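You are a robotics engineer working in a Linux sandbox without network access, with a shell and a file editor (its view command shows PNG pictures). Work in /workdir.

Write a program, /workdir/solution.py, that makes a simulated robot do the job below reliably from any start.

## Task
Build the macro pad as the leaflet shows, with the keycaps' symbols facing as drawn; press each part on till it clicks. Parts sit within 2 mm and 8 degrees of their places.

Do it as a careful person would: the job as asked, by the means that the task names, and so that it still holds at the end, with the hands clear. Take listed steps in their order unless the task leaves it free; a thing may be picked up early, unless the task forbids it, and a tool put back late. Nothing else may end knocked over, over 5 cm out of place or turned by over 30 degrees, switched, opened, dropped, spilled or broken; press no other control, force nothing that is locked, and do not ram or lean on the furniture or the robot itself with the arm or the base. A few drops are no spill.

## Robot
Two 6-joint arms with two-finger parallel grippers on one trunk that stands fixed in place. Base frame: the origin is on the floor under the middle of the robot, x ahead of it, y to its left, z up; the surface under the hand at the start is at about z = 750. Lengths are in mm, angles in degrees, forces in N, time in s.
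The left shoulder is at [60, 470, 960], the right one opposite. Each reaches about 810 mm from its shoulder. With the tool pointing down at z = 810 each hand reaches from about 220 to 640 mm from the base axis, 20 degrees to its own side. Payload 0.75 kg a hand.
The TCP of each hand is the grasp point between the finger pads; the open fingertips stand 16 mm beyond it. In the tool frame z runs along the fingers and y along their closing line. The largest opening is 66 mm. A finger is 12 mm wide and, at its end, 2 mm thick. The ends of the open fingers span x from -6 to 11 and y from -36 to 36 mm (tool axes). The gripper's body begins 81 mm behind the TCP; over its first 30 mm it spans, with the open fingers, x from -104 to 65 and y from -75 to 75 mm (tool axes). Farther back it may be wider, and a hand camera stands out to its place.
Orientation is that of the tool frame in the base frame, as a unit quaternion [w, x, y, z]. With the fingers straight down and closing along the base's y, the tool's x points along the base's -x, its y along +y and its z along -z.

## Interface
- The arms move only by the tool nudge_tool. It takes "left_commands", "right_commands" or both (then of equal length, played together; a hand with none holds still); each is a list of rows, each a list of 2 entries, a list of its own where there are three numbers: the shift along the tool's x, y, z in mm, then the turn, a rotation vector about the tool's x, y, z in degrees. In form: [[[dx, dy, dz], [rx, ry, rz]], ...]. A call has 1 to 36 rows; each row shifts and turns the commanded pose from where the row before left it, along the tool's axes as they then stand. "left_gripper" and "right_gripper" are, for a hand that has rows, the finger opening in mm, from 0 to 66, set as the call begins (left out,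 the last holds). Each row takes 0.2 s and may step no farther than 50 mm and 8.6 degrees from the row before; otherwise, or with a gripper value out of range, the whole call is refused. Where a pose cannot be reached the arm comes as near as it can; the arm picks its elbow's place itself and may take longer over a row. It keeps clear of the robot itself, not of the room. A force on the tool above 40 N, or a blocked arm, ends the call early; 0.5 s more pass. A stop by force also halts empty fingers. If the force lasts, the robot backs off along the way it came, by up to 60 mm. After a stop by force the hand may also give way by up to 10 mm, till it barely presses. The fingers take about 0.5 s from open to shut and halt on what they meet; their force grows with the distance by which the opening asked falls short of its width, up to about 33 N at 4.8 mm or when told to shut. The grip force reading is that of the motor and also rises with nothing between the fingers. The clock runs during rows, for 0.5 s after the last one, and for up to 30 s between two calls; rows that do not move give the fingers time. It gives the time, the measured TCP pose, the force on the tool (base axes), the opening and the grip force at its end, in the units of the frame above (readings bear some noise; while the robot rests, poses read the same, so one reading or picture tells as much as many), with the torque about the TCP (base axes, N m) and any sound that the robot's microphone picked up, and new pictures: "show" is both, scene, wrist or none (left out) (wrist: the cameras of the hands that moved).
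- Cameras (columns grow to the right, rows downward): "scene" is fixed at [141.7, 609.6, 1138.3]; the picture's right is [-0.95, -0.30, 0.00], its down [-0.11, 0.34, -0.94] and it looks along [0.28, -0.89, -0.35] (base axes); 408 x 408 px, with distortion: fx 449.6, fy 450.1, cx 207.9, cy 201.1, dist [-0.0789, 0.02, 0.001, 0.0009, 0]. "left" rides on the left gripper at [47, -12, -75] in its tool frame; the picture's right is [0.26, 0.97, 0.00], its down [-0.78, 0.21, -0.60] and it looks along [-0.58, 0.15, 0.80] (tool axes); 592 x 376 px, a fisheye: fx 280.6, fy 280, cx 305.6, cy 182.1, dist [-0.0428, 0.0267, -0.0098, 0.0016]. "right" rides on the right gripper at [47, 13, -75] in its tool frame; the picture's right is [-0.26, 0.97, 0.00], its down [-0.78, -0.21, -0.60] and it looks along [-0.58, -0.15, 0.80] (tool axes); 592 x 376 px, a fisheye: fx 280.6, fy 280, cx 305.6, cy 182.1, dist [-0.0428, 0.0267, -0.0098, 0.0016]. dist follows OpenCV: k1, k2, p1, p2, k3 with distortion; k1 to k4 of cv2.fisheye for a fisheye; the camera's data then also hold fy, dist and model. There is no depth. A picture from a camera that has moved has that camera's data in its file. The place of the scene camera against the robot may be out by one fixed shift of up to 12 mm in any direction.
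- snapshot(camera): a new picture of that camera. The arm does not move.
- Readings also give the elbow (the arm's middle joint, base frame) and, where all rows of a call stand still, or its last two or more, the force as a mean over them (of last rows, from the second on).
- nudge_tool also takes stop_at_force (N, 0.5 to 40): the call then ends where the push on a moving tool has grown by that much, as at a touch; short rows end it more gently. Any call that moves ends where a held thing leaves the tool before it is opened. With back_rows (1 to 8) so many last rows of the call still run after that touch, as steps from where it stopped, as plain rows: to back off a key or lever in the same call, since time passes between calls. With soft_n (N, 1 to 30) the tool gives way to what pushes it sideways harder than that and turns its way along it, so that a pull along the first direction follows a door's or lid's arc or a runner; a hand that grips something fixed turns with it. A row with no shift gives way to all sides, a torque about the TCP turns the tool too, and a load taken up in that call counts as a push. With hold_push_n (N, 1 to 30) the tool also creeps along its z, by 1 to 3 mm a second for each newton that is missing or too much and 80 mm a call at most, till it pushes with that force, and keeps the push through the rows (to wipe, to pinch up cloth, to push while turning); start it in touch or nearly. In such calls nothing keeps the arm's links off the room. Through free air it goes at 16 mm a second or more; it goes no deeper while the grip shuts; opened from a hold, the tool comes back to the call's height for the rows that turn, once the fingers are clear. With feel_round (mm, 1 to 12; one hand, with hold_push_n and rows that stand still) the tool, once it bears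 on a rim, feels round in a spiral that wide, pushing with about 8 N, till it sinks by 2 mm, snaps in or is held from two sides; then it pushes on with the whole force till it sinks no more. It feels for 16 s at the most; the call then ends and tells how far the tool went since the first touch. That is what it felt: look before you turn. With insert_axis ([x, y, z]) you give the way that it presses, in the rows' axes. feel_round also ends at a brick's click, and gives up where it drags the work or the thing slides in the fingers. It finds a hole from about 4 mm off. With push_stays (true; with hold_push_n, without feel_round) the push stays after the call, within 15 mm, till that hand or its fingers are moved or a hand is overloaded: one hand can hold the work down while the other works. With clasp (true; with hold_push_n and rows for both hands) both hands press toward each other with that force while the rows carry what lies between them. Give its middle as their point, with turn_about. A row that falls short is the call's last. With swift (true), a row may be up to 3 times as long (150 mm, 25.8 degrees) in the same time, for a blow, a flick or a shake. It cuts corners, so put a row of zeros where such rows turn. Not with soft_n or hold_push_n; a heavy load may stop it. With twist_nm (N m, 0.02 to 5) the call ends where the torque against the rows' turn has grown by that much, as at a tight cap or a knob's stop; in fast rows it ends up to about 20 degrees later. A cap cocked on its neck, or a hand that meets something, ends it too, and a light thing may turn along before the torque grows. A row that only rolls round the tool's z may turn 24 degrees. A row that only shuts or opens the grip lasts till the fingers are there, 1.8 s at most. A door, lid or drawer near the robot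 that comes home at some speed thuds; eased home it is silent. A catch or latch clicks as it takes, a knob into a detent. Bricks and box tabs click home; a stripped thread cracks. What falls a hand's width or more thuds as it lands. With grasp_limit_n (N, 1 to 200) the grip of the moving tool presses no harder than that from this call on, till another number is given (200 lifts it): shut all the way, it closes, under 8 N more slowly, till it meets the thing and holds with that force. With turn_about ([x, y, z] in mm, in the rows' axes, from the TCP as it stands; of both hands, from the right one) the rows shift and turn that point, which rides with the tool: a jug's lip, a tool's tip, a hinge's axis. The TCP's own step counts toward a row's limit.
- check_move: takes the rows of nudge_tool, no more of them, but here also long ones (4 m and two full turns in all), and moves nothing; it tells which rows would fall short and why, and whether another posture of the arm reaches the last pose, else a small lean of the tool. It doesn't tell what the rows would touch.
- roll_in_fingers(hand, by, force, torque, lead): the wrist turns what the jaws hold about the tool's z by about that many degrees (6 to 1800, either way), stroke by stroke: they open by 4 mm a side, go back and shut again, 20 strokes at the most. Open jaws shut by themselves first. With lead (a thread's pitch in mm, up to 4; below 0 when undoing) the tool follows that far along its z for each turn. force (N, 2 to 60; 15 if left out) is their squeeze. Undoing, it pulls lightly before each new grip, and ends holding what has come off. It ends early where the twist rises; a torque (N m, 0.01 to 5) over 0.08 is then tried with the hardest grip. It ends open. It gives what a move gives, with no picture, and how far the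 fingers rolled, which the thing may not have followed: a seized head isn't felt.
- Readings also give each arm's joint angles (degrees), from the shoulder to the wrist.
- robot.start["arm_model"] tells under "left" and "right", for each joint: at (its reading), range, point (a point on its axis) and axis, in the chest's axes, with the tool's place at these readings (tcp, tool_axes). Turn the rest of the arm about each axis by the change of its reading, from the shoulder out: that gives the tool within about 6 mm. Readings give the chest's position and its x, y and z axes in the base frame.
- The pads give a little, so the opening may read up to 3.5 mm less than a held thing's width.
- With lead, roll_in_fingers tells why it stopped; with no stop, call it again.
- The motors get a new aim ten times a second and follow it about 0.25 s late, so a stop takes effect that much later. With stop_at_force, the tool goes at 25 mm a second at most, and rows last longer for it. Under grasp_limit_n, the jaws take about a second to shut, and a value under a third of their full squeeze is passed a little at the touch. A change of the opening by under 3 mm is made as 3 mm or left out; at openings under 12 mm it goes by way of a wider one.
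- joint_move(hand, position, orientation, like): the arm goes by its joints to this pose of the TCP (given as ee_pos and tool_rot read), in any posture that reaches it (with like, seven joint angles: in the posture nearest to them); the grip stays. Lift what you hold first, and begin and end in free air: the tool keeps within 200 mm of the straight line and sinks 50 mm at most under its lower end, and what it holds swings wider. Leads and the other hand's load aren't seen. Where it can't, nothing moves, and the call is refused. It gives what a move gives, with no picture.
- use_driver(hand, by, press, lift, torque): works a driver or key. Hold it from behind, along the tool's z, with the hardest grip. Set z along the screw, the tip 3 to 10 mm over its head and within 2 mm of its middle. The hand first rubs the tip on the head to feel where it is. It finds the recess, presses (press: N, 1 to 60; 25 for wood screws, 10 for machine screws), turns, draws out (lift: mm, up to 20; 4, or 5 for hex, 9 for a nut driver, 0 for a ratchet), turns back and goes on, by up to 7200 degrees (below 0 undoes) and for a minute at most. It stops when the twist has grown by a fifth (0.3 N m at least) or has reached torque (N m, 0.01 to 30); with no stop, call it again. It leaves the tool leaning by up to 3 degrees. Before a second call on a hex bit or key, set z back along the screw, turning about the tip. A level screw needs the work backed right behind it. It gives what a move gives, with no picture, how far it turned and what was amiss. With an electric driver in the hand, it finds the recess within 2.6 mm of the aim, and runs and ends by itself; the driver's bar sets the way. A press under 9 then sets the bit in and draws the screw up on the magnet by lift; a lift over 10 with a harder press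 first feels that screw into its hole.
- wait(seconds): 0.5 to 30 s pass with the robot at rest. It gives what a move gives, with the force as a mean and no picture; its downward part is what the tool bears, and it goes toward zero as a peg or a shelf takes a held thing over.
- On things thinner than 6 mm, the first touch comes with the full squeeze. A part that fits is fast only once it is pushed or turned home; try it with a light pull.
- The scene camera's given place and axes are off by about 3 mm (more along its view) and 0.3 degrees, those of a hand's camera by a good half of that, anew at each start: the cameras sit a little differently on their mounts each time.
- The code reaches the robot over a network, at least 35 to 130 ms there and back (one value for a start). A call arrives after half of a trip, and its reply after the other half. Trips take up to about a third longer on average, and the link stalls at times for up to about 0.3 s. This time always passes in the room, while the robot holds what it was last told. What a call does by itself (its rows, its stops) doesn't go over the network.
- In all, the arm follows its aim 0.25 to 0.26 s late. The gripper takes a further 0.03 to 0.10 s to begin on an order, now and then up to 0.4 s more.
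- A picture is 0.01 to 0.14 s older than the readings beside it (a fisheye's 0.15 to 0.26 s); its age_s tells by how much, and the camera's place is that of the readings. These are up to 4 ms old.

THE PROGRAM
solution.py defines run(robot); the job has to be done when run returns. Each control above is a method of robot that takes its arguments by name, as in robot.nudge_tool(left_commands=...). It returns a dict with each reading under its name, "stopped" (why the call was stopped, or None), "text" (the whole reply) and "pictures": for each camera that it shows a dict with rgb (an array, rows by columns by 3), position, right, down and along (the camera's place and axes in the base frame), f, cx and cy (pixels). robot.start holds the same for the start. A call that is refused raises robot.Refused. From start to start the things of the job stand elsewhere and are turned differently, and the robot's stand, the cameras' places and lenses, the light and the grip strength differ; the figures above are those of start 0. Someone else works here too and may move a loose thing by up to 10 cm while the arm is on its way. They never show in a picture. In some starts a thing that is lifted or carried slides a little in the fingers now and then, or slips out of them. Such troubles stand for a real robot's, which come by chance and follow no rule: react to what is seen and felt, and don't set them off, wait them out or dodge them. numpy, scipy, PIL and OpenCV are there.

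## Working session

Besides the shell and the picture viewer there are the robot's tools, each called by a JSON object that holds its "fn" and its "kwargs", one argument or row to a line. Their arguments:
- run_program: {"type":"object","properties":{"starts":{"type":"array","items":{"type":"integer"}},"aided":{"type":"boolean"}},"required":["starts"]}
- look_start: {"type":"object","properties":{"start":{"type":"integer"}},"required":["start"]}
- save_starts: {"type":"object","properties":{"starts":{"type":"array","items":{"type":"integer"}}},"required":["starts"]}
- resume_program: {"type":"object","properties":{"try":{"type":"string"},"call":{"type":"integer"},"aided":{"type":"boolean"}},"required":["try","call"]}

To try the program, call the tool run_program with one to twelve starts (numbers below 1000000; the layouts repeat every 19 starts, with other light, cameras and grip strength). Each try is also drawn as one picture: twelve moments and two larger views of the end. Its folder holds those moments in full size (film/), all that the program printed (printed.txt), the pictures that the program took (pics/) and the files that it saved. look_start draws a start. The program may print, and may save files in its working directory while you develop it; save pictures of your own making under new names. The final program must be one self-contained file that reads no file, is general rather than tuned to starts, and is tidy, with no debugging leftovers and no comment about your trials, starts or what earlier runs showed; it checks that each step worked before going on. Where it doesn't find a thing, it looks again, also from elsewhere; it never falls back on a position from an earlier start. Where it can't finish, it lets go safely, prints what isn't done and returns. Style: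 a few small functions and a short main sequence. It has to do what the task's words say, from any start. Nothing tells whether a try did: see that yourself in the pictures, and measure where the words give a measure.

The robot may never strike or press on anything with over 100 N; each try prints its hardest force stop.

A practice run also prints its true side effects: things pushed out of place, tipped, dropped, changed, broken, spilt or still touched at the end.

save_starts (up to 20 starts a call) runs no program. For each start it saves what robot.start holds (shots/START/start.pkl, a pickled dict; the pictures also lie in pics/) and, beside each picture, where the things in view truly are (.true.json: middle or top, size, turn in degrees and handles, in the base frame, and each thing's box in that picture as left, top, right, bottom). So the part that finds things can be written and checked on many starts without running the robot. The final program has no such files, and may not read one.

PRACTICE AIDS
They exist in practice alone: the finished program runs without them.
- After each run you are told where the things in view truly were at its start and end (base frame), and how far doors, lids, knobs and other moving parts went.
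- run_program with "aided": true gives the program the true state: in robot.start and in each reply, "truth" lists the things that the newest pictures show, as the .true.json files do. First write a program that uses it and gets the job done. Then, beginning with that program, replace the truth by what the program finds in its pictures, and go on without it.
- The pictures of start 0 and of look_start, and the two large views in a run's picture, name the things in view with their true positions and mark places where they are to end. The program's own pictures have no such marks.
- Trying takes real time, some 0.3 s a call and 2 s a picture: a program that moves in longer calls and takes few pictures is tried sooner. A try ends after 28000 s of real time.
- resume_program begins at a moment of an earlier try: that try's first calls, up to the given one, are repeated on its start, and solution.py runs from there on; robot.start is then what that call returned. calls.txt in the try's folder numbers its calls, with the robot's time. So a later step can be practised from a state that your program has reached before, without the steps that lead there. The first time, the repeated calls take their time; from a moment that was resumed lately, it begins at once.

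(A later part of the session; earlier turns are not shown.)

View /workdir/v/m.png

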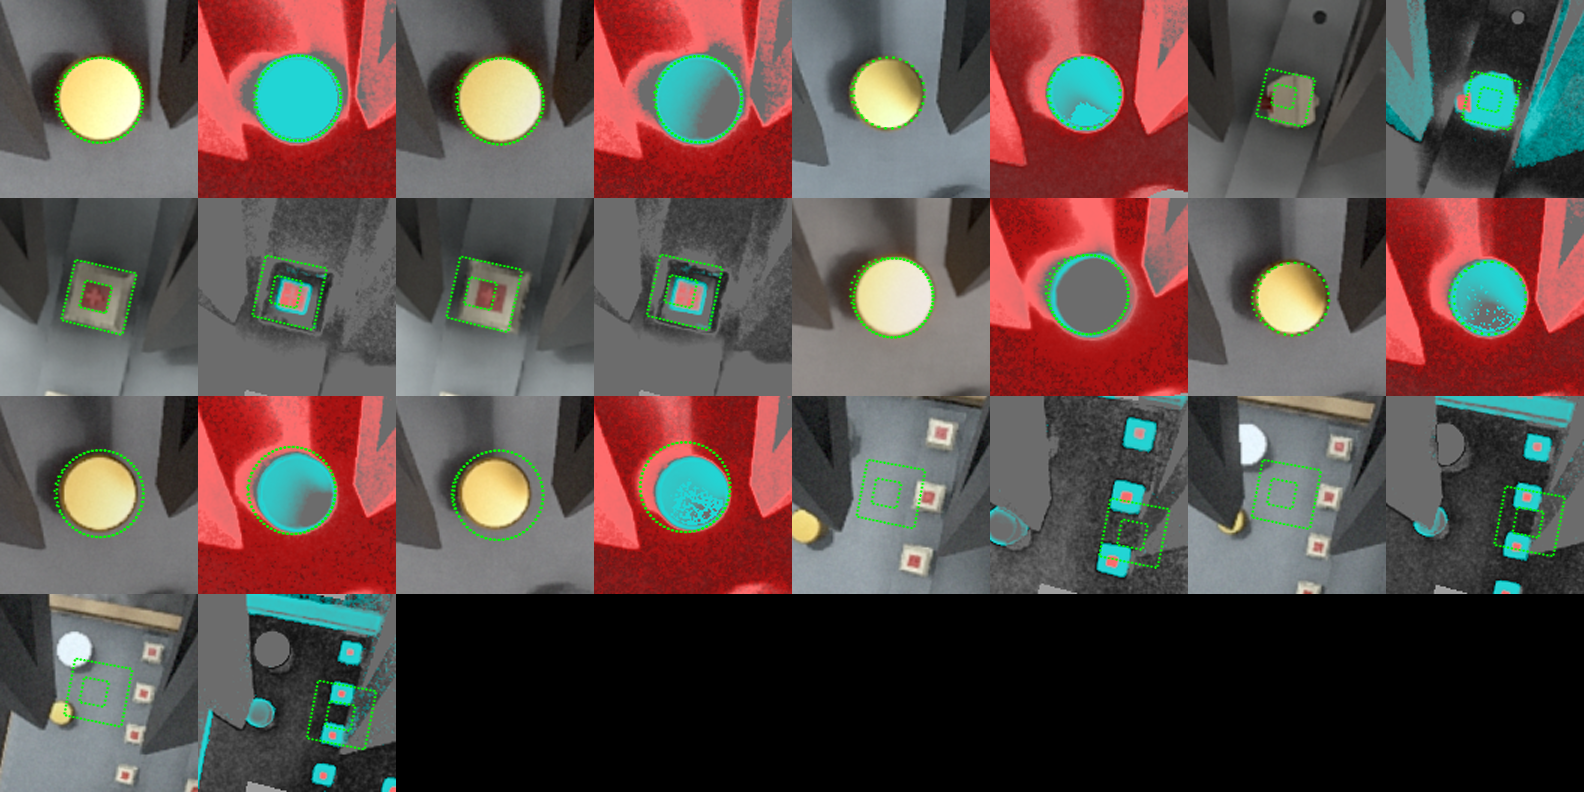

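```bash
cd /workdir; tail -30 solution.py; cut -c1-220 runs/036_start0/printed.txt | head -50; grep -h -A3 "TEXT" runs/035_start18/dev.txt runs/035_start37/dev.txt | grep TEXT | cut -c1-200 | sort | uniq -c | sort -rn | head; grep -c . runs/028_start56/dev.txt; grep "=====" runs/028_start56/dev.txt runs/0*_start18/dev.txt runs/0*_start37/dev.txt | cut -c1-150
```

```text
    kit = Kit(robot)
    if persist(kit, Kit.survey, 2):
        while kit.steps and persist(kit, do_step, 6):
            pass
        persist(kit, clear_hands, 2)
        persist(kit, slide_back, 3)
    persist(kit, clear_hands, 2)
    left = ', '.join(kind.name for kind, _ in kit.steps)
    print(f'Not fitted: {left}.' if left else 'The macro pad is built.')
def run(robot):
    h = Hand(robot, 'right'); o = Hand(robot, 'left')
    o.mount = h.mount = np.eye(4)
    o.park(758); h.park(758)
    out = open('dev.txt', 'w')
    def check(tool):
        step = gap(inv(h.aim) @ tool)
        return robot.check_move(right_commands=[[step[:3].round(1).tolist(), step[3:].round(2).tolist()]])
    for tool in (pose([400, -100, 775], h.slant()), pose([261, 110, 775], h.slant(32, 20)), pose([600, 100, 775], h.slant()), pose([400, -100, 775], h.slant(30, 100))):
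        print(check(tool), file=out)
    for tilt, swing in [(30, 0), (32, 20), (0, 0), (-38, 0), (30, -90), (-38, -90)]:
        print('tilt, swing', tilt, swing, file=out)
        for x in (240, 270, 300, 340, 400):
            s = ''
            for y in range(-350, 200, 50):
                tool = pose([x, y, 775], h.slant(tilt, swing))
                if h.stretch(tool) > 610: s += ' .'; continue
                t = check(tool)['text']
                s += ' B' if 'body' in t else ' O' if 'other arm' in t else ' J' if 'at its end' in t else ' P' if 'posture' in t and 'short' in t else ' S' if 'stretched' in t else ' o'
            print(x, s, file=out)
    out.close()
      1    TEXT right hand out of reach, approached as far as the arm can: row 2 (row 2: the arm would meet the robot's body; short by 5.0 mm and 1.0 degrees)
      1    TEXT right hand out of reach, approached as far as the arm can: row 2 (row 2: the arm would meet the robot's body; short by 3.0 mm and 0.0 degrees)
      1    TEXT right hand out of reach, approached as far as the arm can: row 2 (row 2: joint 6 at its end (1 is at the shoulder); short by 7.0 mm and 6.0 degrees)
      1    TEXT right hand out of reach, approached as far as the arm can: row 10 (row 10: the arm is stretched; short by 28.0 mm and 0.0 degrees)
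      1    TEXT left hand out of reach, approached as far as the arm can: row 1 (row 1: the arm would meet the other arm; short by 10.0 mm and 0.0 degrees)
244
runs/028_start56/dev.txt:===== 0 switch [ 6.  52.1] c27 [(457, 'left')]
runs/028_start56/dev.txt:===== 0 switch [ 6. 33.] c203 [(471, 'left')]
runs/028_start56/dev.txt:===== 0 switch [ 6. 14.] c359 [(483, 'left')]
runs/028_start56/dev.txt:===== 1 switch [ 6.  -5.1] c400 [(499, 'left')]
runs/035_start18/dev.txt:===== 0 large knob [-29 -47] c38 [(500, 'left'), (513, 'left'), (554, 'right'), (560, 'right')]
runs/035_start18/dev.txt:===== 0 orange keycap [ 6. 33.] c43 [(459, 'right')]
runs/035_start18/dev.txt:===== 0 green keycap [ 6.  -5.1] c77 [(429, 'right')]
runs/035_start18/dev.txt:===== 0 switch [ 6. 14.] c168 [(487, 'left')]
runs/035_start18/dev.txt:===== 0 switch [-37.  33.] c213 [(447, 'left')]
runs/035_start18/dev.txt:===== 0 switch [-37.  33.] c251 [(447, 'left')]
runs/035_start37/dev.txt:===== 0 small knob [ 22 -47] c16 [(502, 'right'), (509, 'right'), (525, 'left'), (541, 'left')]
runs/035_start37/dev.txt:===== 0 yellow keycap [ 6. 14.] c103 [(444, 'right')]
runs/035_start37/dev.txt:===== 0 white keycap [-37.   -5.1] c106 [(402, 'right')]
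runs/035_start37/dev.txt:===== 0 switch [-37.  14.] c108 [(462, 'left')]
runs/035_start37/dev.txt:===== 0 switch [-37.  33.] c132 [(447, 'left')]
runs/035_start37/dev.txt:===== 0 switch [-37.  33.] c160 [(447, 'left')]
```

```bash
cd /workdir; cut -c1-160 runs/036_start0/dev.txt | tail -37; grep -B6 "robot's body" runs/035_start18/dev.txt runs/035_start37/dev.txt | cut -c1-200; grep SURVEY runs/035_start18/dev.txt | cut -c1-700; grep -i -h "display" runs/035_start18/*.txt | head -3 | cut -c1-200
```

```text
{'stopped': None, 'text': 'right hand would fall short: row 1 (row 1: joint 6 at its end (1 is at the shoulder); short by 151.0 mm and 50.0 degrees; another pos
tilt, swing 30 0
240  B B B B B B B o o o o
270  o o o o o o o o o o o
300  o o o o o o o o o o o
340  o o o o o o o o o o o
400  o o o o o o o o o o .
tilt, swing 32 20
240  B B B B B B B B B J J
270  o o o o o o o o o o J
300  o o o o o o o o o o o
340  o o o o o o o o o o o
400  o o o o o o o o o o J
tilt, swing 0 0
240  o o o o o o o o o o .
270  o o o o o o o o o J .
300  o o o o o o o o o . .
340  o o o o o o o o o . .
400  o o o o o o o o . . .
tilt, swing -38 0
240  B B B B B B B . . . .
270  o o o o o o o . . . .
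300  o o o o o o o . . . .
340  o o o o o o . . . . .
400  o o o o o J . . . . .
tilt, swing 30 -90
240  o o o o o o o o o . .
270  o o o o o o o o J . .
300  o o o o o o o o . . .
340  o o o o o o o J . . .
400  o o o o o o J . . . .
tilt, swing -38 -90
240  B B B B B B B B B B .
270  B B B B B B B B B B .
300  o o o o o o o o o o .
340  o o o o o o o o o o .
400  o o o o o o o o o J .
runs/035_start37/dev.txt-  sight#5 c14 left [0.81] board True seen 10 missing before 4 [-24.6 -23.4  -1.6   0.6  -2.5   2.4]
runs/035_start37/dev.txt-  sight#6 c16 left [0.91] board True seen 16 missing before 1 [-26.2 -15.1  -2.5   0.6  -2.2   2.7]
runs/035_start37/dev.txt-SURVEY [('pad', 343, -40, -1), ('board', 323, -41, -1), ('red key', 332, -252, -3), ('green k', 392, -253, -2), ('switch', 325, 70, -3), ('blue ke', 273, -153, -1), ('teal ke'
runs/035_start37/dev.txt-===== 0 small knob [ 22 -47] c16 [(502, 'right'), (509, 'right'), (525, 'left'), (541, 'left')]
runs/035_start37/dev.txt-  look#7 c20 t=48 [0.58, 0.98] err [-1.5  4.7  6.7  2.6  2.6 -5.3] small knob [261.  110.3 756.7] -6.7 tip [-1.4  3.3 76.8]
runs/035_start37/dev.txt-  look#8 c22 t=51 [0.7, 0.84] err [ 0.4  3.5  6.8  2.7  4.  -5.7] small knob [260.8 111.2 756.7] -6.7 tip [ 5.7  0.6 22.1]
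runs/035_start37/dev.txt:   TEXT right hand out of reach, approached as far as the arm can: row 2 (row 2: the arm would meet the robot's body; short by 5.0 mm and 1.0 degrees)
runs/035_start37/dev.txt:   TEXT right hand out of reach, approached as far as the arm can: row 2 (row 2: the arm would meet the robot's body; short by 3.0 mm and 0.0 degrees)
SURVEY [('pad', 344, -41, -1), ('board', 323, -40, -1), ('red key', 333, -252, -3), ('yellow ', 274, -202, -1), ('switch', 326, 105, -2), ('switch', 385, 104, -2), ('switch', 386, 174, -2), ('blue ke', 274, -153, 3), ('switch', 325, 70, -1), ('switch', 385, 69, -2), ('switch', 327, 175, -2), ('purple ', 334, -202, -2), ('orange ', 394, -154, -2), ('switch', 326, 140, -2), ('switch', 386, 139, -2), ('small k', 261, 110, -6), ('white k', 334, -154, -2), ('large k', 261, 165, -6), ('green k', 393, -252, -1), ('teal ke', 394, -203, -3), ('display', 246, -19, -2)] floor 757.0 [array([ 1. ,  0.1,  3.9,  2.5,  0.7, -6.8]), array([-0.8,  0.2, -3.2,  0.7, -2.3, -3.6])] MISSING []
SURVEY [('pad', 344, -41, -1), ('board', 323, -40, -1), ('red key', 333, -252, -3), ('yellow ', 274, -202, -1), ('switch', 326, 105, -2), ('switch', 385, 104, -2), ('switch', 386, 174, -2), ('blue ke'
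```

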